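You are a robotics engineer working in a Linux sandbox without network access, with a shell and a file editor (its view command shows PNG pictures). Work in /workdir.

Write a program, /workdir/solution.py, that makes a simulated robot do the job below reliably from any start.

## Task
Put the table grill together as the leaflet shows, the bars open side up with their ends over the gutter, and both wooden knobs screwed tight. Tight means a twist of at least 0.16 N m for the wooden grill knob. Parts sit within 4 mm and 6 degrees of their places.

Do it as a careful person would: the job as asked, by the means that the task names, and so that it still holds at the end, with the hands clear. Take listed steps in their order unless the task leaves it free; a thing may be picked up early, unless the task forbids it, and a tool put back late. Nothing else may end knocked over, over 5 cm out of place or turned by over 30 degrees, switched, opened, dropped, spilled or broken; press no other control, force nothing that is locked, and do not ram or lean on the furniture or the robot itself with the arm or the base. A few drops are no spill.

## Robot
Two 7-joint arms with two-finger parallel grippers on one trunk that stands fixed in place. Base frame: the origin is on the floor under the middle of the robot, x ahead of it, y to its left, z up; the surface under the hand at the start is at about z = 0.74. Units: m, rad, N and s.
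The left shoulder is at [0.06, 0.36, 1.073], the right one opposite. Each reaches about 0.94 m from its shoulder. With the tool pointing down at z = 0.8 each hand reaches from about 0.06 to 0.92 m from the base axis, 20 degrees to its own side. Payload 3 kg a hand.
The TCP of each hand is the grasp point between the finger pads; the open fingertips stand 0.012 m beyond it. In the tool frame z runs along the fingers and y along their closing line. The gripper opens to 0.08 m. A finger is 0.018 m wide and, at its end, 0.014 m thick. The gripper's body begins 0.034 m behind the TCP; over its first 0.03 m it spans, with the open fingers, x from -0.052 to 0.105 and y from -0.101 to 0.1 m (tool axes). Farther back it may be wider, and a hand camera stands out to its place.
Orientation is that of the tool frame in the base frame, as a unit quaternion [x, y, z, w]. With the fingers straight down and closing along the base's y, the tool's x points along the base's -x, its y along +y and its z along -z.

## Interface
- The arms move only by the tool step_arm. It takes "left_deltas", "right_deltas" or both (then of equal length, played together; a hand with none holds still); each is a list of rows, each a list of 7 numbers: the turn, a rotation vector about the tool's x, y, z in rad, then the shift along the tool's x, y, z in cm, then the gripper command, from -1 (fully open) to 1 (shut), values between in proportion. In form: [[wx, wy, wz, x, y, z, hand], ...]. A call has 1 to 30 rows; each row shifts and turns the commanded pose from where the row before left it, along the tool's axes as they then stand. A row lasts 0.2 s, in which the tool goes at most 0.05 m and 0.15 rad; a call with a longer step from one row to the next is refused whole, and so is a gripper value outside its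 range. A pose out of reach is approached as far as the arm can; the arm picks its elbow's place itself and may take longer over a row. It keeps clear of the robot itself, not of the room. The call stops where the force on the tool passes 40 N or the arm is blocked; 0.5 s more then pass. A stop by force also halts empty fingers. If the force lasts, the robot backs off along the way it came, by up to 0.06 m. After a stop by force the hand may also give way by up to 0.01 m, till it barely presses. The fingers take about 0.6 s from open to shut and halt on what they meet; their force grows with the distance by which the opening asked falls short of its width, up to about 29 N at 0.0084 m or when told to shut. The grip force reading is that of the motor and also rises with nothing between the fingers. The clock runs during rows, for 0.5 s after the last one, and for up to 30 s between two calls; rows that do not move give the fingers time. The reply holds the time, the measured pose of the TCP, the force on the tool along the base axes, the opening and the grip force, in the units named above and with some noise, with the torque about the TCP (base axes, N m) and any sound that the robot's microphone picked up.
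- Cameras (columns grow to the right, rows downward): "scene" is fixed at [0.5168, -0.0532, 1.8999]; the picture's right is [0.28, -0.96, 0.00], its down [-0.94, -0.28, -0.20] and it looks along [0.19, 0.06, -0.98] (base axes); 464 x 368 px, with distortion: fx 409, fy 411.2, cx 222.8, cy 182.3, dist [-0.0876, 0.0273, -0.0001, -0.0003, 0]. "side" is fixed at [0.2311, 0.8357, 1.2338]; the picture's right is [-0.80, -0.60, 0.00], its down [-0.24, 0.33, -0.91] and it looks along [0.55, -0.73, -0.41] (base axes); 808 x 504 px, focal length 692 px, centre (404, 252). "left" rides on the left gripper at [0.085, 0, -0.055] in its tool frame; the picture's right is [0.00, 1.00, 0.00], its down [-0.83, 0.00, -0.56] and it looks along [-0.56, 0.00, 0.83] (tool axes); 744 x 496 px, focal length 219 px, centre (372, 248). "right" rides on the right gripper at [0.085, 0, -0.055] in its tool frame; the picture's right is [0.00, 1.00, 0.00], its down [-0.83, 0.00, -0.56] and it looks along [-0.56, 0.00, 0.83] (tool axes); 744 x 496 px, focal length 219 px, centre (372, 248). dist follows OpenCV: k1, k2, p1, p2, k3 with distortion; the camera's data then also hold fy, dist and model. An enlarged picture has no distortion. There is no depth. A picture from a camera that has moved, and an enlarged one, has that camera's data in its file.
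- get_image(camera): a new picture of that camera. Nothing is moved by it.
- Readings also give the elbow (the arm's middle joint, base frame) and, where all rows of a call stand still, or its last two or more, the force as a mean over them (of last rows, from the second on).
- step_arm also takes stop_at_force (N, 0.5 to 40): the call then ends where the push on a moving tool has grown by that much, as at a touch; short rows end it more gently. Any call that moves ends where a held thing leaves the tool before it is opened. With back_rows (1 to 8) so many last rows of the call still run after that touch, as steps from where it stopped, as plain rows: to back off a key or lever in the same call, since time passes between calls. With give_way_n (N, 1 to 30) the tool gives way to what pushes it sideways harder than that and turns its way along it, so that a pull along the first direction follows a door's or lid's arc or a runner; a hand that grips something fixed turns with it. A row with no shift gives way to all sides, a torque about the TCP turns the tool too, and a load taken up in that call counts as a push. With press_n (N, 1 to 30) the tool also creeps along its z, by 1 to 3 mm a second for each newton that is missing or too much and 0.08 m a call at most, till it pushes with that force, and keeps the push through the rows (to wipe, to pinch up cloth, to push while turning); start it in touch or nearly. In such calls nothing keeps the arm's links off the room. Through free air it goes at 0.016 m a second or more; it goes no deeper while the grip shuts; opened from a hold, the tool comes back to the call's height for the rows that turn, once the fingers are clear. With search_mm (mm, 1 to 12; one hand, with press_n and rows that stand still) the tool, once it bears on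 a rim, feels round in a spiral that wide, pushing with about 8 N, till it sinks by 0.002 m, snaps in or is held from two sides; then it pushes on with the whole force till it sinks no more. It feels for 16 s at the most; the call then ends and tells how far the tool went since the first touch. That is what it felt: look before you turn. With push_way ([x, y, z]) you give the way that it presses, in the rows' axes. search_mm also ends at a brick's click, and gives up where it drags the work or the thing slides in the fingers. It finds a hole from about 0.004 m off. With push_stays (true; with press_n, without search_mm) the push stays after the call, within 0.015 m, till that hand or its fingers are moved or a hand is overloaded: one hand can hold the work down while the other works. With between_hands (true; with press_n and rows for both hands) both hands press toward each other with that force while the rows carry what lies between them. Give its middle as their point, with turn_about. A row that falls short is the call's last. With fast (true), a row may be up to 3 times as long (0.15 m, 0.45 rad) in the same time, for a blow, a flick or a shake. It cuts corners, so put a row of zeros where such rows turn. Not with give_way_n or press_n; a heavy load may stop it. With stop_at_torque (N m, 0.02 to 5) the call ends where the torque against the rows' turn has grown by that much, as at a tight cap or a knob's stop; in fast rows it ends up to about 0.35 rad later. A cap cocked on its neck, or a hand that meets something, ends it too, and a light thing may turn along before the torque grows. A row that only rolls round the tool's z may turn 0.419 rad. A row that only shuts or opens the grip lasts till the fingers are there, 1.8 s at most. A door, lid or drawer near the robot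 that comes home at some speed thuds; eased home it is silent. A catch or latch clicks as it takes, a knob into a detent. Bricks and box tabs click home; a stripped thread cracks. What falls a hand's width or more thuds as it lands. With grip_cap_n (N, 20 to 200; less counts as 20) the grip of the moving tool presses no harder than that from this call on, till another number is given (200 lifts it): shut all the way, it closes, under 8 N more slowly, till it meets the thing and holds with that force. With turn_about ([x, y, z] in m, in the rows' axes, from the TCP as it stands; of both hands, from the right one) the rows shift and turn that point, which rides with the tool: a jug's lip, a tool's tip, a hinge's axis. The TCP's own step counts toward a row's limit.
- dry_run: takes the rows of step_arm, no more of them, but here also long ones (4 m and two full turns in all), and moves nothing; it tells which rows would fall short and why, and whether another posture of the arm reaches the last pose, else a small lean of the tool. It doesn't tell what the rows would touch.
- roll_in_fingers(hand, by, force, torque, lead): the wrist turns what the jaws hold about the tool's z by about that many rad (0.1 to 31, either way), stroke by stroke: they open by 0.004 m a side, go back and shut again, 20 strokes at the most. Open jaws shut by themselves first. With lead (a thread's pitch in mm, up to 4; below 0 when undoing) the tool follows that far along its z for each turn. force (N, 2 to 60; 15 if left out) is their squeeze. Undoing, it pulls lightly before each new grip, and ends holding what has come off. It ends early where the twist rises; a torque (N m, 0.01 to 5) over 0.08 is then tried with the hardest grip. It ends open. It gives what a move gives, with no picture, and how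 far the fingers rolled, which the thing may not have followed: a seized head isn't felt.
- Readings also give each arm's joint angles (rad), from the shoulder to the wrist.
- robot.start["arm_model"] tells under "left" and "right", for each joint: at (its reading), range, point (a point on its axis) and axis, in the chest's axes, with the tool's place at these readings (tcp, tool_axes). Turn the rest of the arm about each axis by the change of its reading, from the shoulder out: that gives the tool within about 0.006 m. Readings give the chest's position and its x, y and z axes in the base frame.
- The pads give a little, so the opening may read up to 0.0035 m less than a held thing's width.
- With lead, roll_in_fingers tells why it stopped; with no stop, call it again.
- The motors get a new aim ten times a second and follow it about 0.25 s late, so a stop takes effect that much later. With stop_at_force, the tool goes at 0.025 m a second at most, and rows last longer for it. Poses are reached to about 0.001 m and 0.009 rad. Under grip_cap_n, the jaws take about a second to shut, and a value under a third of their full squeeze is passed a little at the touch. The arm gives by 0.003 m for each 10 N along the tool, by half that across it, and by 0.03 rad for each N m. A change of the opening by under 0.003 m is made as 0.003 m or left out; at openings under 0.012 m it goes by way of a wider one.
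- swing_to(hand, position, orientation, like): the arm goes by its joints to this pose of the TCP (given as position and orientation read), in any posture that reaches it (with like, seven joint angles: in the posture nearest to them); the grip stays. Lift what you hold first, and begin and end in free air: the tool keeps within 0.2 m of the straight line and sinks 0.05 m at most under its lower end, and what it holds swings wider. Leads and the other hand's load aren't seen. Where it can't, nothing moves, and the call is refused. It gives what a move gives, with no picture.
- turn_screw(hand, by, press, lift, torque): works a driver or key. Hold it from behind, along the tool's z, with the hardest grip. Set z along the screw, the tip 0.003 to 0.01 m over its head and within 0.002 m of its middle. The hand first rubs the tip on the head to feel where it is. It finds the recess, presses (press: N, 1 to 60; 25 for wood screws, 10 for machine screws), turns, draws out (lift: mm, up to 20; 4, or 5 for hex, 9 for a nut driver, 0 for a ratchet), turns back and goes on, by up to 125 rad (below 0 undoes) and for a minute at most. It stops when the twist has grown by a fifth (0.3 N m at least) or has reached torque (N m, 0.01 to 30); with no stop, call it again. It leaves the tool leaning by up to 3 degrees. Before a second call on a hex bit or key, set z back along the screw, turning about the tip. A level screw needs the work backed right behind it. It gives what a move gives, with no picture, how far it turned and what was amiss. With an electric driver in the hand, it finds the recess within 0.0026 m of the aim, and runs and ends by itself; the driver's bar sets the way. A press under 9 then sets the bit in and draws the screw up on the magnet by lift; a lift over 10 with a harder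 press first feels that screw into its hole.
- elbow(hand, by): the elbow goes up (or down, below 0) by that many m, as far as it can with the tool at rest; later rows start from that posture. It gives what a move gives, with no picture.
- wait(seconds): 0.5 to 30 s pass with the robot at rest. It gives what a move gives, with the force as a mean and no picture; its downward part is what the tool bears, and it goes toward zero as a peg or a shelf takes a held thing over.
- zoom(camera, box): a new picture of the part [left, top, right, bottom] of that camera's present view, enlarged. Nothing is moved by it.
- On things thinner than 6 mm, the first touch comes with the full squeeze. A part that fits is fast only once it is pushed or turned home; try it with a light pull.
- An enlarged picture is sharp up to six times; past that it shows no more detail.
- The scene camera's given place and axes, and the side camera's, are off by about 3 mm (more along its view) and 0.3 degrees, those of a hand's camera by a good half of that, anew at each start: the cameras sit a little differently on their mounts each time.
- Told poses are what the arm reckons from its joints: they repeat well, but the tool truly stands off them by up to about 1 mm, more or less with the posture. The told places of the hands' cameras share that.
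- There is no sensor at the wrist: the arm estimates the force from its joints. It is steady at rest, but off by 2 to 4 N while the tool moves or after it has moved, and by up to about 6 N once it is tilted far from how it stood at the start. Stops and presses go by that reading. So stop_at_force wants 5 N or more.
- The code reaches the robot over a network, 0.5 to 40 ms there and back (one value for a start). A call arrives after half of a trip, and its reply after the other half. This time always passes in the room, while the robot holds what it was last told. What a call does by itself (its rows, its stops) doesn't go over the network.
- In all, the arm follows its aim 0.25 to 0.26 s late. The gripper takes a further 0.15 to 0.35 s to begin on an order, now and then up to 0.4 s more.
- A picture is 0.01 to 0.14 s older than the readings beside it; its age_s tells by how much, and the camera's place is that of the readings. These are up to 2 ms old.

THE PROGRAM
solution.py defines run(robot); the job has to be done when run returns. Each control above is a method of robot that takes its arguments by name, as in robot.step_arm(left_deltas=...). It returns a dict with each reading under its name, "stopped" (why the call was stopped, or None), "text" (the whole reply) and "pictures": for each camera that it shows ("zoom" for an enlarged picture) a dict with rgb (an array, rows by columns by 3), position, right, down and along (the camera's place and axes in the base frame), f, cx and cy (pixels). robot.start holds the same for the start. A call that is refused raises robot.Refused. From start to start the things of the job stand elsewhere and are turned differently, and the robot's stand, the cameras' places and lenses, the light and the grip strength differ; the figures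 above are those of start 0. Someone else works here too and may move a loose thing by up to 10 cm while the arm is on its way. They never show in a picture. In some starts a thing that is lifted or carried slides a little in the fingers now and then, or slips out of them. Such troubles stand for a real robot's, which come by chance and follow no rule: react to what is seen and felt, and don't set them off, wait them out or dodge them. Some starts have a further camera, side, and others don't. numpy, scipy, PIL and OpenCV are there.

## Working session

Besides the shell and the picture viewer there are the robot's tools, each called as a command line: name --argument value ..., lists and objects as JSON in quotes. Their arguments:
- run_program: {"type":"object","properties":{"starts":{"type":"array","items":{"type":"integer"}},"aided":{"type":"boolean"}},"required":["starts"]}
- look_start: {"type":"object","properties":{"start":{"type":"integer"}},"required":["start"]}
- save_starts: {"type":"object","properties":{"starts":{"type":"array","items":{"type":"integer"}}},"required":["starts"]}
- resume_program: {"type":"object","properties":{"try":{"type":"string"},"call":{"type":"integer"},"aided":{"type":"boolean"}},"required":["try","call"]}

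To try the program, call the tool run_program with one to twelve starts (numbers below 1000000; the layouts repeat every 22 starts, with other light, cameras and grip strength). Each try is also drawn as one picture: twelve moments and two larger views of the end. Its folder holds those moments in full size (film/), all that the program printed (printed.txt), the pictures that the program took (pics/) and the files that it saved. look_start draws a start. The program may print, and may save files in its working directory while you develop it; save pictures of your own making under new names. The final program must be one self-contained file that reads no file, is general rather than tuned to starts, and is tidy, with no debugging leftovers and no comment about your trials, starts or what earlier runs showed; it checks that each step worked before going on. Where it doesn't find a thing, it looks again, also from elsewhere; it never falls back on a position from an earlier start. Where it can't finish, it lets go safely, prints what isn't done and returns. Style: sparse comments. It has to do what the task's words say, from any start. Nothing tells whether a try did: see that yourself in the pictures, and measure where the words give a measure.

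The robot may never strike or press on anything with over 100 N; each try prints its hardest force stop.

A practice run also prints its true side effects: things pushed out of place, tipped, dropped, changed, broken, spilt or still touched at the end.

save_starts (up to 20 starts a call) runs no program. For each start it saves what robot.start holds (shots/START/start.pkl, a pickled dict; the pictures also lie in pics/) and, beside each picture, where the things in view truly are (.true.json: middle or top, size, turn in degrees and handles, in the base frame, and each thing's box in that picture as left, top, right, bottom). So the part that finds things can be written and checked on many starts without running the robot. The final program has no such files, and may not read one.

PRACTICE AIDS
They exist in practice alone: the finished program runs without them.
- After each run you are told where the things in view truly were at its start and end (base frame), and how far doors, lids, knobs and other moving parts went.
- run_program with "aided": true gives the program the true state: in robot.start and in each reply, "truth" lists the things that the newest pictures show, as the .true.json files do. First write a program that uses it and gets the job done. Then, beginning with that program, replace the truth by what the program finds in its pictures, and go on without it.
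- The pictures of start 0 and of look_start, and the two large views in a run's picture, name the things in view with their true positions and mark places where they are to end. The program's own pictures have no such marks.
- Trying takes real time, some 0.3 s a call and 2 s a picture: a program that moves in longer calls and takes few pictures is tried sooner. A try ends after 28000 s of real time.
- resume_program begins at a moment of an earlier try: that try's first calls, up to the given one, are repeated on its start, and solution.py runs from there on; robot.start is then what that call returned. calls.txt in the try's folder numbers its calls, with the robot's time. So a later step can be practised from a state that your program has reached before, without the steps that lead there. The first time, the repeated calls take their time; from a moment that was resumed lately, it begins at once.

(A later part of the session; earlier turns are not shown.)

```bash
cd /workdir; cat src/40_bench*
```

```text
# ---------------------------------------------------------------- what lies where

TABLE_LOW, TABLE_HIGH = (480, -680), (1000, 680)


def resting(along, about, rise=0, tilt=0):
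    return spread((along, along, rise), (tilt, tilt, about))


def bottom(solid, T):
    return apply(T, solid.corners)[:, 2].min()


def clearance(solid, T, others, most=10):
    """The least distance from a solid in that pose to those things; below 0 where they overlap."""
    for other in others:
        between = inv(T) @ other.T
        if norm(between[:3, 3]) < solid.radius + other.solid.radius + most:
            most = solid.nearest(apply(between, other.solid.points), most)
            most = other.solid.nearest(apply(inv(between), solid.points), most)
    return most


def balance_white(view, others):
    """Takes the commonest colour on the middle of the table for the table's."""
    points = grid((570, -300), (900, 300), 12, TABLE)
    colours = chroma(view.colours(points[view.shows(points, others)]))
    white = np.median(colours, 0)
    for radius in (.15, .06, .03, .03):
        off = norm(colours - white, axis=1)
        white = np.median(colours[off <= max(radius, np.percentile(off, 10))], 0)
    view.camera.white = white.astype(np.float32)


def find_body(scene, views, before=None, contents=()):
    """Finds the grill's body, and by it how the scene camera truly stands."""
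    brackets = box((-126, -116, -106, 106, 116, 126), (-115, -108, -100), [46.3])

    def brightness(body):
        points = apply(body.T, brackets)
        return np.concatenate([v.colours(points[v.shows(points, [body])])[:, 1] for v in [scene] + views]).mean()

    def inside(body):
        return [Thing(thing.kind, body.T @ inv(before.T) @ thing.T) for thing in contents]

    scene.doubt, bodies = spread(0, 0), []
    for T in Plan(scene, (500, -400), (950, 400), TABLE + 72, 4, rim=220).scan(BODY, LEVEL, TABLE, 4 if contents else 2):
        body = min((Thing(BODY, T @ twin) for twin in END_FOR_END),
                   key=lambda body: gap(body.T, before.T)[1] if contents else brightness(body))
        grope(body, [scene], resting(4, 1.2), inside(body), 500)
        fit({body: resting(3, 1, 5)}, [scene], inside(body))
        bodies.append(body)
    body = max(bodies, key=lambda body: body.match)
    told, rough = scene.T @ inv(scene.camera.fix), body.T
    grope(body, views, resting(6, .4, 4), inside(body))
    fit({body: resting(5, 1, 5)}, views, inside(body))
    scene.T, scene.doubt, scene.correction = body.T @ inv(rough) @ scene.T, spread(4, .3), np.zeros(6)
    fit({body: resting(3, 1, 3)}, views + [scene], inside(body))
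    scene.camera.fix = inv(told) @ scene.T
    return body


def overlap(thing, other):
    if BODY in (thing.kind, other.kind):
        return clearance(thing.solid, thing.T, [other]) < -1.4
    along, off = other.T[:3, 0], thing.place - other.place
    # Long parts that lie in line, one over the other, are one and the same seen twice.
    if thing.kind in STEEL and other.kind in STEEL and abs(along @ thing.T[:3, 0]) > .99:
        if (abs(np.array([along, np.cross(UP, along), UP]) @ off) < (100, 6, 30)).all():
            return True
    inner = apply(inv(other.T) @ thing.T, thing.solid.spots * .75)
    return ((inner @ other.solid.hull[:, :3].T + other.solid.hull[:, 3]).max(1) < 1).mean() > .07


def judge(kind, T, views, others, tilt=None):
    """Fits a guessed part to the views that show it best; its merit tells how likely it is there."""
    thing = Thing(kind, T)
    spots = apply(T, thing.solid.spots[:30])
    shown = sorted(views[1:], key=lambda v: -v.shows(spots, others).mean() * v.focal / norm(v.eye - thing.place))
    views = [copy.copy(view) for view in views[:1] + shown[:2]]
    if tilt:
        doubt = resting(0, 12, 0, 2 * tilt) if kind is KNOB else resting(0, 1.5, 0, tilt)
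        sight, across = thing.place - views[0].eye, unit(np.cross(UP, T[:3, 0] + .01))
        doubt[:3, :3] = np.c_[np.cross(across, UP) * (2 + kind.solid.radius / 30), across * 2, unit(sight) * 7]
        grope(thing, views, doubt, others, tries=800)
    fit({thing: resting(2, 3, 3, 3)}, views, others)
    thing.merit = thing.match + .25 * min(tinted(thing, views, others), .6)
    return thing


def rolled_right(rivals, views, others, rolls=range(20, 360, 20)):
    """Of those guesses, and of the first rolled about its axis, the one that explains the most."""
    kind, T = rivals[0].kind, rivals[0].T
    rivals = rivals + [judge(kind, T @ turn('x', roll), views, others, 5) for roll in rolls]
    return max(rivals, key=lambda rival: explained(rival, views, others))


class Search:
    """Finds the parts that the views show besides the known things.

    The first view is the scene camera's; peer gives enlarged views of a doubtful thing.
    """
    # For each round: how many ways of lying are tried, how tilted a part may be, and how high it lies.
    ROUNDS = [(1, 1, 11), (2, 1, 11), (4, 2, 11), (1, 5, 11), (4, 5, 30), (3, 5, 50), (3, 5, 78)]

    def __init__(self, views, known, peer):
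        self.views, self.known, self.peer, self.guesses, self.weighed = views, known, peer, [], set()
        for view in views:
            view.doubt = spread(0, 0)

    def likeliest(self, margin=0, spare=0):
        found = list(self.known)
        for guess in sorted(self.guesses, key=lambda guess: guess.kind.merit - guess.merit):
            wanted = sum(thing.kind is guess.kind for thing in found) < guess.kind.count + spare
            if wanted and guess.merit > guess.kind.merit + margin and not any(overlap(guess, thing) for thing in found):
                found.append(guess)
        return found

    def sure(self):
        return [thing for thing in self.likeliest(.06)
                if thing in self.known or thing in self.weighed or thing.kind not in STEEL or thing.lean < 5]

    def guess(self, kind, T, others, tilt):
        guess = judge(kind, T, self.views, others, tilt)
        self.guesses.append(guess)
        # A bearer looks much the same a notch farther on, and a knob end for end.
        if kind is BEARER and guess.merit > .45:
            self.guesses += [judge(kind, guess.T @ shift(notch), self.views, others) for notch in (-42, 42)]
        if kind is KNOB and .2 < guess.merit < .6:
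            self.guesses.append(judge(kind, guess.T @ turn('z', 180), self.views, others, max(tilt, 3)))

    def open_to(self, guess):
        """Whether a part of that kind is still sought, and none has surely been found in that place."""
        sure = self.sure()
        wanted = sum(thing.kind is guess.kind for thing in sure) < guess.kind.count
        return wanted and not any(overlap(guess, thing) for thing in sure)

    def weigh(self, guesses):
        """Looks closer at doubtful guesses; a steel part's edges fit nearly as well in a wrong roll, so all are tried."""
        for guess in guesses:
            if guess in self.guesses and guess not in self.weighed and self.open_to(guess):
                views, sure = self.views + self.peer(guess), self.sure()
                rivals = [other for other in self.guesses if other.kind is guess.kind and overlap(guess, other)]
                best = rolled_right([guess] + rivals, views, sure) if guess.kind in STEEL else guess
                best = judge(best.kind, best.T, views, sure)
                DEV.log('  weighed', DEV.say(guess), guess.merit, '->', DEV.say(best), best.merit)  # DEV
                self.guesses = [other for other in self.guesses if other in sure or other not in rivals] + [best]
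                self.weighed.add(best)

    def scour(self, thing):
        """Seeks a part round about where it was last, in each view that shows that place."""
        sure, middle = self.sure(), thing.place[:2]
        for view in self.views:
            if view.shows(thing.place[None])[0]:
                plan = Plan(view, middle - 70, middle + 70, TABLE + 28, 2)
                for rest in thing.kind.rests:
                    for T in plan.scan(thing.kind, rest, TABLE + 14, 2, sure):
                        self.guess(thing.kind, T, sure, 5)

    def run(self, earlier):
        plan, tried = Plan(self.views[0], TABLE_LOW, TABLE_HIGH, TABLE + 32, 2), collections.defaultdict(list)
        recalled = [judge(thing.kind, thing.T, self.views, self.known) for thing in earlier]
        self.guesses += recalled
        for number, (rests, tilt, height) in enumerate(self.ROUNDS):
            if number == 2:
                for thing in filter(self.open_to, earlier):
                    self.scour(thing)
            if number >= 2:
                self.weigh(self.likeliest(-.1, 1) + recalled)
            sure, found = self.sure(), self.likeliest()
            masked = [thing for thing in sure if height < 20 or thing.kind is not BODY]
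            for kind in PARTS:
                missing = kind.count - sum(thing.kind is kind for thing in (sure if height < 20 else found))
                for rest in kind.rests[:rests] * (missing > 0):
                    poses = plan.scan(kind, rest, TABLE + height, missing + 5 + rests, masked, tried[kind] * (tilt < 5))
                    tried[kind] += poses
                    for T in poses:
                        self.guess(kind, T, sure, tilt)
        self.weigh(self.likeliest(-.1, 1))
        return self.likeliest()


class Room:
    """How far each place on the table is from its edge and from all that stands there but the things of the job."""
    STEP = 4

    def __init__(self, scene, things, before=None):
        corners = np.vstack([apply(thing.T, thing.solid.corners)[:, :2] for thing in things])
        self.ground = before.ground if before else ConvexHull(corners).equations
        size = np.subtract(TABLE_HIGH, TABLE_LOW) // self.STEP
        rgb = scene.plan_view(TABLE_LOW, size, self.STEP, TABLE, cv2.blur(scene.rgb, (3, 3)))
        bare = (likeness(chroma(rgb) - scene.camera.white, TABLE_TINT) > .1) & (rgb.min(2) > 0)
        points = grid(TABLE_LOW, np.subtract(TABLE_HIGH, self.STEP), self.STEP, TABLE)
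        free = bare | (abs(apply(inv(things[0].T), points)[:, :2]) < (149, 94)).all(1).reshape(size).T
        knobs = np.zeros_like(free)
        for thing in things:
            back = inv(thing.T)
            hidden = thing.solid.hides(apply(back, scene.eye), apply(back, points), 6).reshape(size).T
            free |= hidden & (bottom(thing.solid, thing.T) < TABLE + 4 or thing.place[2] > TABLE + 45)
            knobs |= hidden & (thing.kind is KNOB)
        _, patches, sizes, _ = cv2.connectedComponentsWithStats(cv2.medianBlur(np.uint8(~free & ~knobs), 5))
        self.patches = [points[patches.T.ravel() == k, :2] for k in range(1, len(sizes)) if sizes[k, cv2.CC_STAT_AREA] > 400]
        free = cv2.medianBlur(free.astype(np.uint8), 5)
        edge = int(np.median(free[len(free) // 5:-len(free) // 5].argmax(1)))
        free[:, :edge], self.front = 0, TABLE_LOW[0] + self.STEP * edge
        self.distances = self.STEP * cv2.distanceTransform(np.pad(free, 1), cv2.DIST_L2, 5)[1:-1, 1:-1]
        cv2.imwrite('room.png', np.hstack([rgb[..., ::-1], np.repeat(np.clip(self.distances * 2 + 60. * free, 0, 255)[..., None], 3, 2).astype(np.uint8)]))  # DEV

    def around(self, points):
        cells = np.round((points[..., :2] - TABLE_LOW) / self.STEP).astype(int)
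        cells = np.clip(cells, 0, np.array(self.distances.shape[::-1]) - 1)
        return self.distances[cells[..., 1], cells[..., 0]]

    def overhang(self, T):
        """How far the palm reaches beyond the ground that the parts first stood on, where there may be taller things."""
        return max(0, (apply(T, box([0], (-101, 101), [-34]))[:, :2] @ self.ground[:, :2].T + self.ground[:, 2]).max())

    def obstructs(self, T, opening):
        """Whether the fingertips come down to the table where it is not bare."""
        tips = apply(T, box((-9, 9), np.outer((-1, 1), (opening / 2, opening / 2 + 14)).ravel(), (0, 12)))
        return (self.around(tips[tips[:, 2] < TABLE + 13]) <= self.STEP).any()

    def brink(self, knob, move=0):
        """How far a knob, shifted by move, stays from the edge of the board it lies on if it rolls a little."""
        if abs(knob.T[2, 0]) > .5 or not TABLE + 22 < knob.place[2] < TABLE + 35 or not self.patches:
            return np.inf
        sides = ConvexHull(min(self.patches, key=lambda patch: norm(patch - knob.place[:2], axis=1).min())).equations
        ends = apply(knob.T, np.array([5, 0, 0])) + move + np.outer((-16, 16), unit(np.cross(UP, knob.T[:3, 0])))
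        return -(ends[:, :2] @ sides[:, :2].T + sides[:, 2]).max()
```

```bash
cd /workdir; cat src/60_job.py
```

```text
# ---------------------------------------------------------------- the job

class Job:
    def __init__(self, robot):
        self.rig = Rig(robot)
        self.body = self.room = None
        self.parts, self.lost, self.failed = [], [], []
        self.filled, self.tight = {}, set()
        self.retreats = 0

    @property
    def things(self):
        held = [arm.load for arm in self.rig.arms]
        return [thing for thing in [self.body] + self.parts if thing and thing not in held]

    @property
    def loose(self):
        return [part for part in self.things[1:] if part not in self.filled.values()]

    @property
    def aboard(self):
        """The parts that lie in or on the body, in their places or not."""
        return [part for part in self.things[1:] if bottom(part.solid, part.T) > TABLE + 15
                and (abs(apply(inv(self.body.T), part.place)[:2]) < (192, 123)).all()]

    @property
    def ceiling(self):
        return max([TABLE + 88] + [apply(thing.T, thing.solid.corners)[:, 2].max() for thing in self.things])

    @property
    def undone(self):
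        return [slot for step in STEPS for slot in step if slot not in (self.tight if slot.kind is KNOB else self.filled)]

    @property
    def carrier(self):
        return next((arm for arm in self.rig.arms if arm.load), None)

    # Moving about

    def aloft(self, arm, T):
        """That pose, raised till hand and load clear all that stands on the table."""
        low = bottom(hand_solid(80), T) - 8
        if arm.load:
            low = min(low, bottom(arm.load.solid, T @ arm.in_hand))
        return raised(T, max(0, self.ceiling + 12 - low))

    def travel(self, arm, goal):
        """Goes over everything to the goal: straight where the arm can follow, else by its joints and higher."""
        way = [self.aloft(arm, arm.T), self.aloft(arm, goal), goal]
        if not arm.parked and not self.rig.shortfall(arm, way):
            return self.rig.move({arm: way}, 35 if arm.load else 45)
        self.rise(arm)
        if not self.rig.swing(arm, arm.overhead(goal)):
            self.rig.swing(arm, arm.overhead(shift(y=150 * arm.side) @ goal))
        if 'other arm' in self.rig.shortfall(arm, way[1:]):
            raise Trouble('the other arm is in the way')
        self.rig.move({arm: way[1:]})

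    def rise(self, arm):
        if arm.T[2, 3] < SWING_HEIGHT - 20:
            self.rig.play({arm: arm.through([self.aloft(arm, arm.T), arm.overhead(arm.T)])})
        arm.parked = False

    def park(self, arm):
        """Takes the hand to where its camera overlooks the grill; with a load, aside but still over the table."""
        if arm.load:
            self.travel(arm, self.aloft(arm, pose((700, 400 * arm.side, TABLE), arm.T[:3, :3])))
        elif not arm.parked:
            goal = tool_down((360, 420 * arm.side, TABLE + 280), -45 * arm.side, 30)
            self.rise(arm)
            self.rig.swing(arm, goal)
            self.rig.move({arm: [goal]})
            arm.parked = True

    def withdraw(self):
        """Takes the hands back and up from whatever they were at."""
        rig = self.rig
        rig.play({arm: [arm.T] for arm in rig.arms})
        for arm in rig.arms:
            if arm.load and not arm.holds(arm.grasp):
                self.lost.append(Thing(arm.load.kind, arm.load.origin))
                arm.load = None
            if not arm.load and arm.opening == 0:
                rig.grip({arm: min(80, 2 * round(arm.width / 2) + 8)})
            if not arm.load and not arm.parked:
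                rig.play({arm: arm.through([arm.T @ shift(z=-45)], 15)})
        rig.play({arm: arm.through([self.aloft(arm, arm.T)], 15) for arm in rig.arms})

    # Looking

    def survey(self):
        """Finds the body and, with both hands free, all the parts that are not in their places yet."""
        rig = self.rig
        for arm in sorted(rig.arms, key=lambda arm: -arm.side * arm.T[1, 3]):
            self.park(arm)
        if not self.body:
            for arm in rig.arms:
                rig.calibrate(arm)
        free = [arm for arm in rig.arms if not arm.load]
        scene = rig.mosaic(TABLE_LOW, TABLE_HIGH)
        afar = [rig.look(arm, grid((540, -280), (940, 240), 100, TABLE + 40)) for arm in free]
        views = []
        aside = 12 * (self.body is not None) * RANDOM.uniform(-2, 2)
        for x, y, z, pitch, near in ((750, 330, 280, -12, 80), (700, 165, 260, -8, -120)):
            for arm in free:
                arm.opening = 80
                self.travel(arm, tool_down((x - abs(aside), y * arm.side + aside, TABLE + z), 0, pitch))
                views.append(rig.look(arm, grid((540, near), (980, 600), 20, TABLE) * (1, arm.side, 1)))
        if self.body:
            self.fit_body([scene] + afar + views)
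        if not self.body or self.body.match < BODY.merit:
            body = find_body(scene, afar + views, self.body, self.aboard)
            if body.match > max(BODY.merit - .05, self.body.match if self.body else 0):
                self.body = self.body or body
                self.shift_body(body.T)
            elif not self.body or self.body.match < BODY.merit - .1:
                raise Trouble('the body is not in sight')
        DEV.log('survey', DEV.say(self.body))  # DEV
        if self.carrier:
            return
        for view in [scene] + views[-2:]:
            balance_white(view, self.things)
        self.review([scene] + afar + views[-2:])
        known, earlier = [self.body, *self.filled.values()], self.loose + self.lost
        search = Search([scene] + views, known, self.peer)
        self.parts = search.run(earlier)[1:]
        self.lost = list(filter(search.open_to, earlier))[-3:]
        self.room = Room(scene, self.things, self.room)
        DEV.log('  parts', [sum(p.kind is k for p in self.parts) for k in PARTS], *['\n      ' + DEV.say(p) for p in self.parts if p not in known and DEV.off(p)])  # DEV
        DEV.show('survey', [scene] + views, self.things)  # DEV

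    def peer(self, thing):
        return [self.rig.look(arm, apply(thing.T, thing.solid.corners), 12) for arm in self.rig.arms]

    def review(self, views):
        """Strikes off the places that their parts have left."""
        covered = any(slot.kind is BAR for slot in self.filled)
        for slot, part in list(self.filled.items()):
            if covered and part.kind in (BRICK, BEARER):
                continue
            others = [thing for thing in self.things if thing is not part]
            there, anywhere = Thing(part.kind, part.T), Thing(part.kind, part.T)
            fit({there: resting(.7, .4, .5, .4)}, [copy.copy(view) for view in views], others)
            settle(anywhere, [copy.copy(view) for view in views], others, resting(1.5, 1, 1.5, 1.5), (3,))
            if part.kind in STEEL and anywhere.match < part.kind.merit - .08:
                lengthwise = spread((12, 1, 1), (1.5, 1, .7), part.T[:3, :3])
                settle(anywhere, [copy.copy(view) for view in views], others, lengthwise, (1.5, 3))
            DEV.log('  review', DEV.say(anywhere), slot.miss(anywhere, self.body), there.match)  # DEV
            best = anywhere if anywhere.match > there.match + .08 else there
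            if best.match < part.kind.merit - .3 or not slot.holds(best, self.body):
                print(f'a {part.kind.name} has left its place')
                DEV.log('!!!!!!!! TROUBLE review', DEV.say(best))  # DEV
                part.T = best.T
                del self.filled[slot]
                self.tight.discard(slot)

    def shift_body(self, T):
        for thing in self.aboard:
            thing.T = T @ inv(self.body.T) @ thing.T
        self.body.T = T

    def fit_body(self, views):
        body = Thing(BODY, self.body.T)
        settle(body, views, self.parts, resting(1.5, .4, .5, .1), (1.5, 4), BODY.merit)
        self.body.match = body.match
        if body.match > BODY.merit - .1:
            self.shift_body(body.T)
            for view in views:
                view.anchor()

    def sight_body(self, points=OUTLINE):
        """Fits the body anew to all three cameras' views of those points of it, and gives the views."""
        views = [self.rig.look(looker, apply(self.body.T, points), 15) for looker in (None, *self.rig.arms)]
        self.fit_body(views)
        DEV.log('  ', DEV.say(self.body))  # DEV
        if self.body.match < BODY.merit - .1:
            DEV.show('nobody', views, [self.body], self.parts)  # DEV
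            raise Trouble('the body is not where it was')
        return views

    def sight_part(self, arm, thing, views):
        """Adds a view from that hand, and fits the thing and its neighbours to all the views."""
        views.append(self.rig.look(arm, apply(thing.T, thing.solid.corners), 30))
        settle(thing, views, self.things, resting(1.5, 5 if thing.kind is KNOB else 1, 1.5, 1.5), (1.4, 3), .45)
        near = [part for part in self.loose if clearance(thing.solid, thing.T, [part], 40) < 40]
        fit({part: resting(1.5, 3 if part.kind is KNOB else 1, 1.5, 1.5) for part in [thing] + near}, views, self.things)
        fit({thing: spread(0, 0)}, views[-1:], self.things, blurs=[.7])
        DEV.log('  seen', DEV.say(thing))  # DEV
        if thing.match < thing.kind.merit - .2:
            DEV.show('gone', views, [thing], self.things)  # DEV
            raise Trouble(f'the {thing.kind.name} is not where it was')

    def sight_load(self, arm, views):
        """Finds how the load truly lies in the fingers."""
        load, axes = arm.load, arm.T[:3, :3]
        load.T = arm.T @ arm.in_hand
        if arm.grasp.rolls:
            load.T = rolled_right([load], views, self.things, range(-30, 31, 15)).T
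        settle(load, views, self.things, spread((2, .5, 1.5), (1.5, 2, .5), axes), (1.5, 3, 6), load.kind.merit - .08)
        DEV.log('  held', DEV.say(load), 'slid', step_between(arm.in_hand, inv(arm.T) @ load.T) * (1, 1, 1, 57, 57, 57))  # DEV
        DEV.show('held', views, [load, self.body], self.things)  # DEV
        if load.match < load.kind.merit - .2 or not arm.holds(arm.grasp):
            raise Trouble(f'the {load.kind.name} is not in the fingers as it should be')
        arm.in_hand = inv(arm.T) @ load.T

    # Handling

    def bring_body(self):
        """Slides the body with both hands to where all its places are in reach; tells whether it did."""
        rig, body, aboard = self.rig, self.body, self.aboard
        around = [part for part in self.loose if part not in aboard]
        goal = station(rig.arms, body, self.room, around)
        if goal is body.T:
            return False
        way = body_way(body, goal, self.room, around)
        grips = wall_grips(rig.arms, way, self.parts, functools.partial(self.misgiving, body))
        DEV.log('body way', [(*map(int, T[:2, 3]), int(heading(T[:3, 0]))) for T in way], [g.T[:3, 3] for g in grips.values()])  # DEV
        if not grips:
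            return False
        # These count only for as long as the body stays where it is.
        self.failed += [(body.place, body.T @ grasp.T) for grasp in grips.values()]
        self.park(rig.right)
        for arm, grasp in grips.items():
            arm.opening = grasp.wide
            self.travel(arm, raised(body.T @ grasp.T, 60))
        self.sight_body()
        rig.move({arm: [raised(body.T @ grasp.T, 22)] for arm, grasp in grips.items()}, within=1.2)
        for arm, grasp in grips.items():
            if rig.feel(arm, body.T @ grasp.T, 7, 3) > 4:
                raise Trouble('a finger met the body')
        rig.grip({arm: 0 for arm in rig.arms})
        if not all(arm.holds(grasp) for arm, grasp in grips.items()):
            raise Trouble('the body is not in the fingers')
        poses = sampled([body.T] + way[1:], 6, 1.5)
        held = {arm: inv(body.T) @ arm.T for arm in rig.arms}
        stopped = rig.play({arm: [T @ held[arm] for T in poses] for arm in rig.arms})
        DEV.log('slid', stopped, [(arm.width, arm.squeeze, arm.force, gap(arm.T, goal @ held[arm])) for arm in rig.arms])  # DEV
        self.shift_body(min(poses, key=lambda T: sum(gap(arm.T, T @ held[arm])[0] for arm in rig.arms)))
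        rig.grip({arm: grasp.wide for arm, grasp in grips.items()})
        rig.move({arm: [raised(arm.T, 60)] for arm in rig.arms})
        self.sight_body()
        if stopped:
            raise Trouble('the body did not follow')
        return True

    def reach_round(self, arm, thing, grasp):
        """Brings the open fingers down round the thing, as the hand's camera shows it."""
        rig, views = self.rig, []

        def aim():
            for slack in (0, 1.5):
                _, T, opening = take_cost(arm, thing, grasp, self.things, self.room, slack)
                if T is not None:
                    arm.opening = opening
                    return T
            raise Trouble(f'there is no room to take the {thing.kind.name} so')

        self.failed.append((thing.place, thing.T @ grasp.T))
        self.park(rig.other(arm))
        self.travel(arm, raised(aim(), 110))
        self.sight_part(arm, thing, views)
        rig.move({arm: [raised(aim(), 42)]})
        self.sight_part(arm, thing, views)
        DEV.show('pick', views, [thing], self.things)  # DEV
        T = aim()
        between_jaws = unit(UP - T[2, 1] * T[:3, 1])
        rig.move({arm: [shift(*between_jaws * (32 if thing.kind is KNOB else 22)) @ T]}, within=1)
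        short = rig.feel(arm, T, 7, 2.5)
        if short >= 3:
            short = rig.feel(arm, T, 7, 1.5)
        DEV.log('  down', short, step_between(T, arm.T)[:3], arm.force, arm.width)  # DEV
        if short < 3:
            rig.grip({arm: 0})
            DEV.log('  shut', arm.width, arm.squeeze, arm.force)  # DEV
        if short >= 3 or not arm.holds(grasp):
            raise Trouble(f'the fingers did not get round the {thing.kind.name}')
        self.failed.pop()

    def pick(self, arm, thing, twin, grasp):
        thing.T = thing.T @ twin
        self.reach_round(arm, thing, grasp)
        thing.origin = thing.T
        arm.take(thing, grasp)
        self.rig.move({arm: [raised(arm.T, 30)]}, 15)
        DEV.drop(self, arm)  # DEV

    def release(self, arm):
        arm.load = None
        self.rig.grip({arm: arm.grasp.release})
        self.rig.move({arm: [raised(arm.T, 60)]}, 20)

    def shove(self, arm, start, move):
        """Slides a part along the table under the shut fingertips."""
        rig, arm.opening = self.rig, 2
        self.park(rig.other(arm))
        self.travel(arm, raised(start, 25))
        if 3 < rig.feel(arm, raised(start, -9), 6, 1.5) < 15:
            pressed = raised(arm.T, -3)
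            rig.play({arm: arm.through([pressed, shift(*move) @ pressed], 5)})
            DEV.log('  shoved', move, arm.force)  # DEV
        rig.move({arm: [raised(arm.T, 40)]}, 15)

    def secure_knobs(self):
        """Moves lying knobs back from the edge of their board, off which they would roll at the first jolt."""
        while self.retreats < 4:
            brinks = [(self.room.brink(part), part) for part in self.loose if part.kind is KNOB]
            brink, knob = min(brinks + [(np.inf, None)], key=first)
            retreat = brink < 2 and Route(self, STEPS[-1][0]).best_retreat(knob)
            DEV.log('brinks', [b for b, _ in brinks], retreat and (knob.place, retreat[0].name, retreat[2].T[:3, 3], retreat[3]))  # DEV
            if not retreat:
                return
            self.retreats += 1
            arm, twin, grasp, move = retreat
            knob.T = knob.T @ twin
            self.reach_round(arm, knob, grasp)
            goal = shift(*move) @ arm.T
            self.rig.move({arm: [raised(arm.T, 5), raised(goal, 5)]}, 10)
            self.rig.feel(arm, raised(goal, -.5), 5, 1)
            knob.T = shift(*move) @ knob.T
            self.rig.grip({arm: grasp.wide})
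            self.rig.move({arm: [raised(arm.T, 60)]}, 15)
            self.survey()

    def put_down(self, arm):
        """Sets the load down where it was taken, or else on a free part of the table."""
        T = resting_place(arm, self.things, self.room)
        self.park(self.rig.other(arm))
        self.travel(arm, raised(T, 30))
        self.rig.feel(arm, raised(T, -12), 5, 1.5)
        DEV.log('  put down', T[:3, 3], arm.T[:3, 3])  # DEV
        self.release(arm)

    def pass_on(self, giver, twin, grasp):
        rig, taker, thing = self.rig, self.rig.other(giver), giver.load
        held, taken = inv(giver.in_hand), twin @ grasp.T
        M = meeting({giver: held, taker: taken}, self.ceiling, self.body)[1]
        if M is None:
            raise Trouble('the hands cannot meet')
        DEV.log('meeting', M[:3, 3], [(a.name, (M @ T)[:3, 2], (M @ T)[:3, 0], a.posture(M @ T)) for a, T in ((giver, held), (taker, taken))])  # DEV
        taker.opening = grasp.wide
        self.park(taker)
        self.travel(giver, M @ held)
        self.travel(taker, M @ taken @ shift(z=-90))
        self.sight_load(giver, [rig.look(arm, apply(thing.T, thing.solid.corners), 25) for arm in (taker, giver)])
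        T = thing.T @ taken
        rig.move({taker: [T @ shift(z=-35)]}, within=1)
        short = rig.feel(taker, T, 7, 4)
        if short < 3:
            rig.grip({taker: 0})
        DEV.log('  in', short, step_between(T, taker.T)[:3], taker.force, giver.force, taker.width)  # DEV
        if short >= 3 or not taker.holds(grasp):
            raise Trouble('the hands did not meet')
        giver.load, thing.T = None, thing.T @ twin
        taker.take(thing, grasp)
        rig.grip({giver: giver.grasp.wide})
        rig.move({giver: [giver.T @ shift(z=-90)]}, 20)
        self.park(giver)

    def line_up(self, arm, slot):
        """Brings the load over its place as the cameras show both; gives the tool's pose for letting go."""
        rig = self.rig

        def aim(near=None):
            held = Grasp(inv(arm.in_hand), arm.grasp.width, 0, arm.grasp.gaps)
            T = give_cost(arm, slot, self.body, held, self.things, near)[1]
            if T is None:
                raise Trouble(f'the {slot.kind.name} cannot be put in as it is held')
            return T

        self.park(rig.other(arm))
        DEV.drop_late(self, arm, raised(aim(), 34))  # DEV
        self.travel(arm, raised(aim(), 34))
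        for _ in range(4):
            self.sight_load(arm, self.sight_body(slot.surroundings))
            T = aim(arm.T)
            far, angle = gap(arm.T, raised(T, 34))
            rig.move({arm: [raised(T, 34)]}, within=.9)
            if far < 5 and angle < 3:
                return T
        raise Trouble(f'the {slot.kind.name} does not stay put in the fingers')

    def lower(self, arm, T, slot):
        """Lets the load down to T, hopping it round about till it is felt and seen to be in."""
        rig, axes = self.rig, self.body.T[:3, :2]
        for offset in slot.hops:
            goal = shift(*axes @ offset) @ T
            if any(offset):
                up = raised(arm.T, 2.5)
                rig.play({arm: [up, pose((*goal[:2, 3], up[2, 3]), goal[:3, :3])]})
            short = rig.feel(arm, goal, 6, 1.5)
            DEV.log('  lowered', offset, short, step_between(goal, arm.T)[:3], arm.force)  # DEV
            if short < slot.slack:
                self.sight_load(arm, self.sight_body(slot.surroundings))
                DEV.log('  before', slot.offside(arm.load, self.body))  # DEV
                if slot.offside(arm.load, self.body) < 3:
                    return True
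                if short < 2:
                    break
        rig.move({arm: [raised(T, 34)]}, 15)

    def put_in(self, arm, slot):
        load = arm.load
        if not any(self.lower(arm, self.line_up(arm, slot), slot) for _ in range(3)):
            raise Trouble(f'the {slot.kind.name} does not go in')
        self.release(arm)
        load.T = self.body.T @ slot.nearest(load, self.body)
        load.T = raised(load.T, 8 * (slot.kind is KNOB))
        views = self.sight_body(slot.surroundings)
        settle(load, views, self.things, resting(1.5, 1, 1.5, 1.5), (1.5, 4), load.kind.merit - .08)
        DEV.log('  left', DEV.say(load), 'miss', slot.miss(load, self.body), (inv(self.body.T @ slot.T) @ load.T)[:3, 3])  # DEV
        DEV.show('left', views, [load, self.body], self.things)  # DEV
        if load.match < load.kind.merit - .22 or not slot.holds(load, self.body):
            raise Trouble(f'the {slot.kind.name} has not settled in its place')
        self.filled[slot] = load

    def tighten(self, slot):
        """Takes the knob on its stud from above and rolls it down till it is tight."""
        rig, knob = self.rig, self.filled.pop(slot)
        upright = raised(self.body.T @ slot.T, knob.place[2] - (self.body.T @ slot.T)[2, 3])
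        _, arm, knob.T = min(((arm.strain(upright @ twin @ AXIAL.T) - 2 * (not arm.parked), arm, upright @ twin)
                              for arm in rig.arms for twin in KNOB.twins), key=first)
        self.reach_round(arm, knob, AXIAL)
        rig.play({arm: [pose((*upright[:2, 3], arm.T[2, 3]), tool_down((0, 0, 0), heading(-arm.T[:3, 0]))[:3, :3])] * 2})
        # The knob slips in the fingers at a twist that goes with their strength.
        twist = float(np.clip(.0105 * arm.squeeze, 1.25 * TIGHT, 1.75 * TIGHT))
        for _ in range(5):
            reply = rig.call('roll_in_fingers', hand=arm.name, by=31, force=15, torque=twist, lead=PITCH)
            DEV.log('  rolled', step_between(upright @ AXIAL.T, arm.T)[:3], arm.force, arm.width)  # DEV
            if reply['stopped']:
                break
        for torque in DEV.torques: rig.call('roll_in_fingers', hand=arm.name, by=3, force=15, torque=torque, lead=PITCH)  # DEV
        rig.grip({arm: 50})
        rig.move({arm: [raised(arm.T, 60)]}, 20)
        knob.T = self.body.T @ slot.T
        views = self.sight_body(slot.surroundings)
        settle(knob, views, self.things, resting(1, 0, 2, 1.5), (1.5, 3), .4)
        DEV.log('  left', DEV.say(knob), 'miss', slot.miss(knob, self.body), (inv(self.body.T @ slot.T) @ knob.T)[:3, 3])  # DEV
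        seated = slot.holds(knob, self.body) and apply(inv(self.body.T @ slot.T), knob.place)[0] < 3
        if knob.match < KNOB.merit - .2 or not seated or 'torque' not in (reply['stopped'] or ''):
            raise Trouble('the knob has not gone down tight')
        self.filled[slot] = knob
        self.tight.add(slot)

    # The steps

    def misgiving(self, thing, T):
        """How much speaks against taking the thing with the tool in that pose, for having failed there."""
        return sum(3 + 5 * np.exp(-np.hypot(*np.divide(gap(T, tool), (8, 15))) ** 2)
                   for place, tool in self.failed if norm(place - thing.place) < 7)

    def fetch(self, route):
        """Takes up a part for the route's slot; one that is hemmed in is slid into the open first."""
        for shoves in range(3):
            parts = [part for part in self.loose if part.kind is route.kind]
            if not parts:
                raise Trouble(f'no {route.kind.name} is in sight')
            place = apply(self.body.T, route.slot.T[:3, 3])
            parts = sorted(set(parts) & set(self.aboard), key=lambda part: norm(part.place - place))[:1] or parts
            cost, take = route.best_take(parts)
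            hemmed = cost > AWKWARD or self.misgiving(take[1], LEVEL) > {BRICK: 1, KNOB: 5}.get(route.kind, np.inf)
            if not take or hemmed and not shoves:
                shove = route.best_shove(parts, cost)
                if shove:
                    self.shove(*shove)
                    self.survey()
                    continue
            if take:
                DEV.log('plan', cost, take[0].name, take[1].place, take[3].T[:3, 3], take[3].T[:3, 2])  # DEV
                return self.pick(*take)
            if not self.bring_body():
                break
            route.known.clear()
        raise Trouble(f'no {route.kind.name} can be taken')

    def fill(self, slot):
        DEV.log('== fill', slot.kind.name, slot.T[:3, 3])  # DEV
        route = Route(self, slot)
        for part in self.loose:
            if part.kind is slot.kind and slot.holds(part, self.body):
                self.filled[slot] = part
                return
        if not self.carrier:
            self.fetch(route)
        for passes in (2, 1):
            step = route.onward(self.carrier, self.carrier.grasp, passes)[1]
            if step:
                self.pass_on(self.carrier, *step)
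        self.put_in(self.carrier, slot)

    def work(self):
        self.survey()
        if not self.filled and not self.carrier:
            self.secure_knobs()
            self.bring_body()
        begun = len(self.undone)
        for step in STEPS:
            slots = [slot for slot in step if slot in self.undone]
            if step is STEPS[-1] and len(self.undone) < begun:
                self.survey()
                if self.undone != slots:
                    raise Trouble('the grill is not ready for its knobs')
            for slot in sorted(slots, key=lambda slot: apply(self.body.T, slot.T[:3, 3])[1]):
                if slot not in self.filled:
                    self.fill(slot)
                if slot.kind is KNOB:
                    self.tighten(slot)
        self.survey()
        if self.undone:
            raise Trouble('the grill is not complete')
        self.stand_clear()

    def stand_clear(self):
        if self.carrier:
            self.put_down(self.carrier)
        for arm in sorted(self.rig.arms, key=lambda arm: -arm.side * arm.T[1, 3]):
            self.park(arm)

    def give_up(self):
        for _ in range(3):
            try:
                self.withdraw()
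                self.stand_clear()
                break
            except Trouble as trouble:
                print('Setback:', trouble)
        missing = collections.Counter(slot.kind.name for slot in self.undone)
        print('Not done:', ', '.join(f'{count} x {name}' for name, count in missing.items()) or 'the last check')


def run(robot):
    job, setbacks = Job(robot), collections.Counter()
    while max(setbacks.values(), default=0) < 9:
        try:
            if setbacks:
                job.withdraw()
            if job.carrier and setbacks[len(job.undone)] >= 2:
                job.put_down(job.carrier)
            return job.work()
        except Exception as trouble:
            print('Setback:', trouble)
            DEV.log('!!!!!!!! TROUBLE', trouble)  # DEV
            isinstance(trouble, Trouble) or DEV.log('!!!!!!!! CRASH', __import__('traceback').format_exc())  # DEV
            setbacks[len(job.undone)] += 1
    job.give_up()
```

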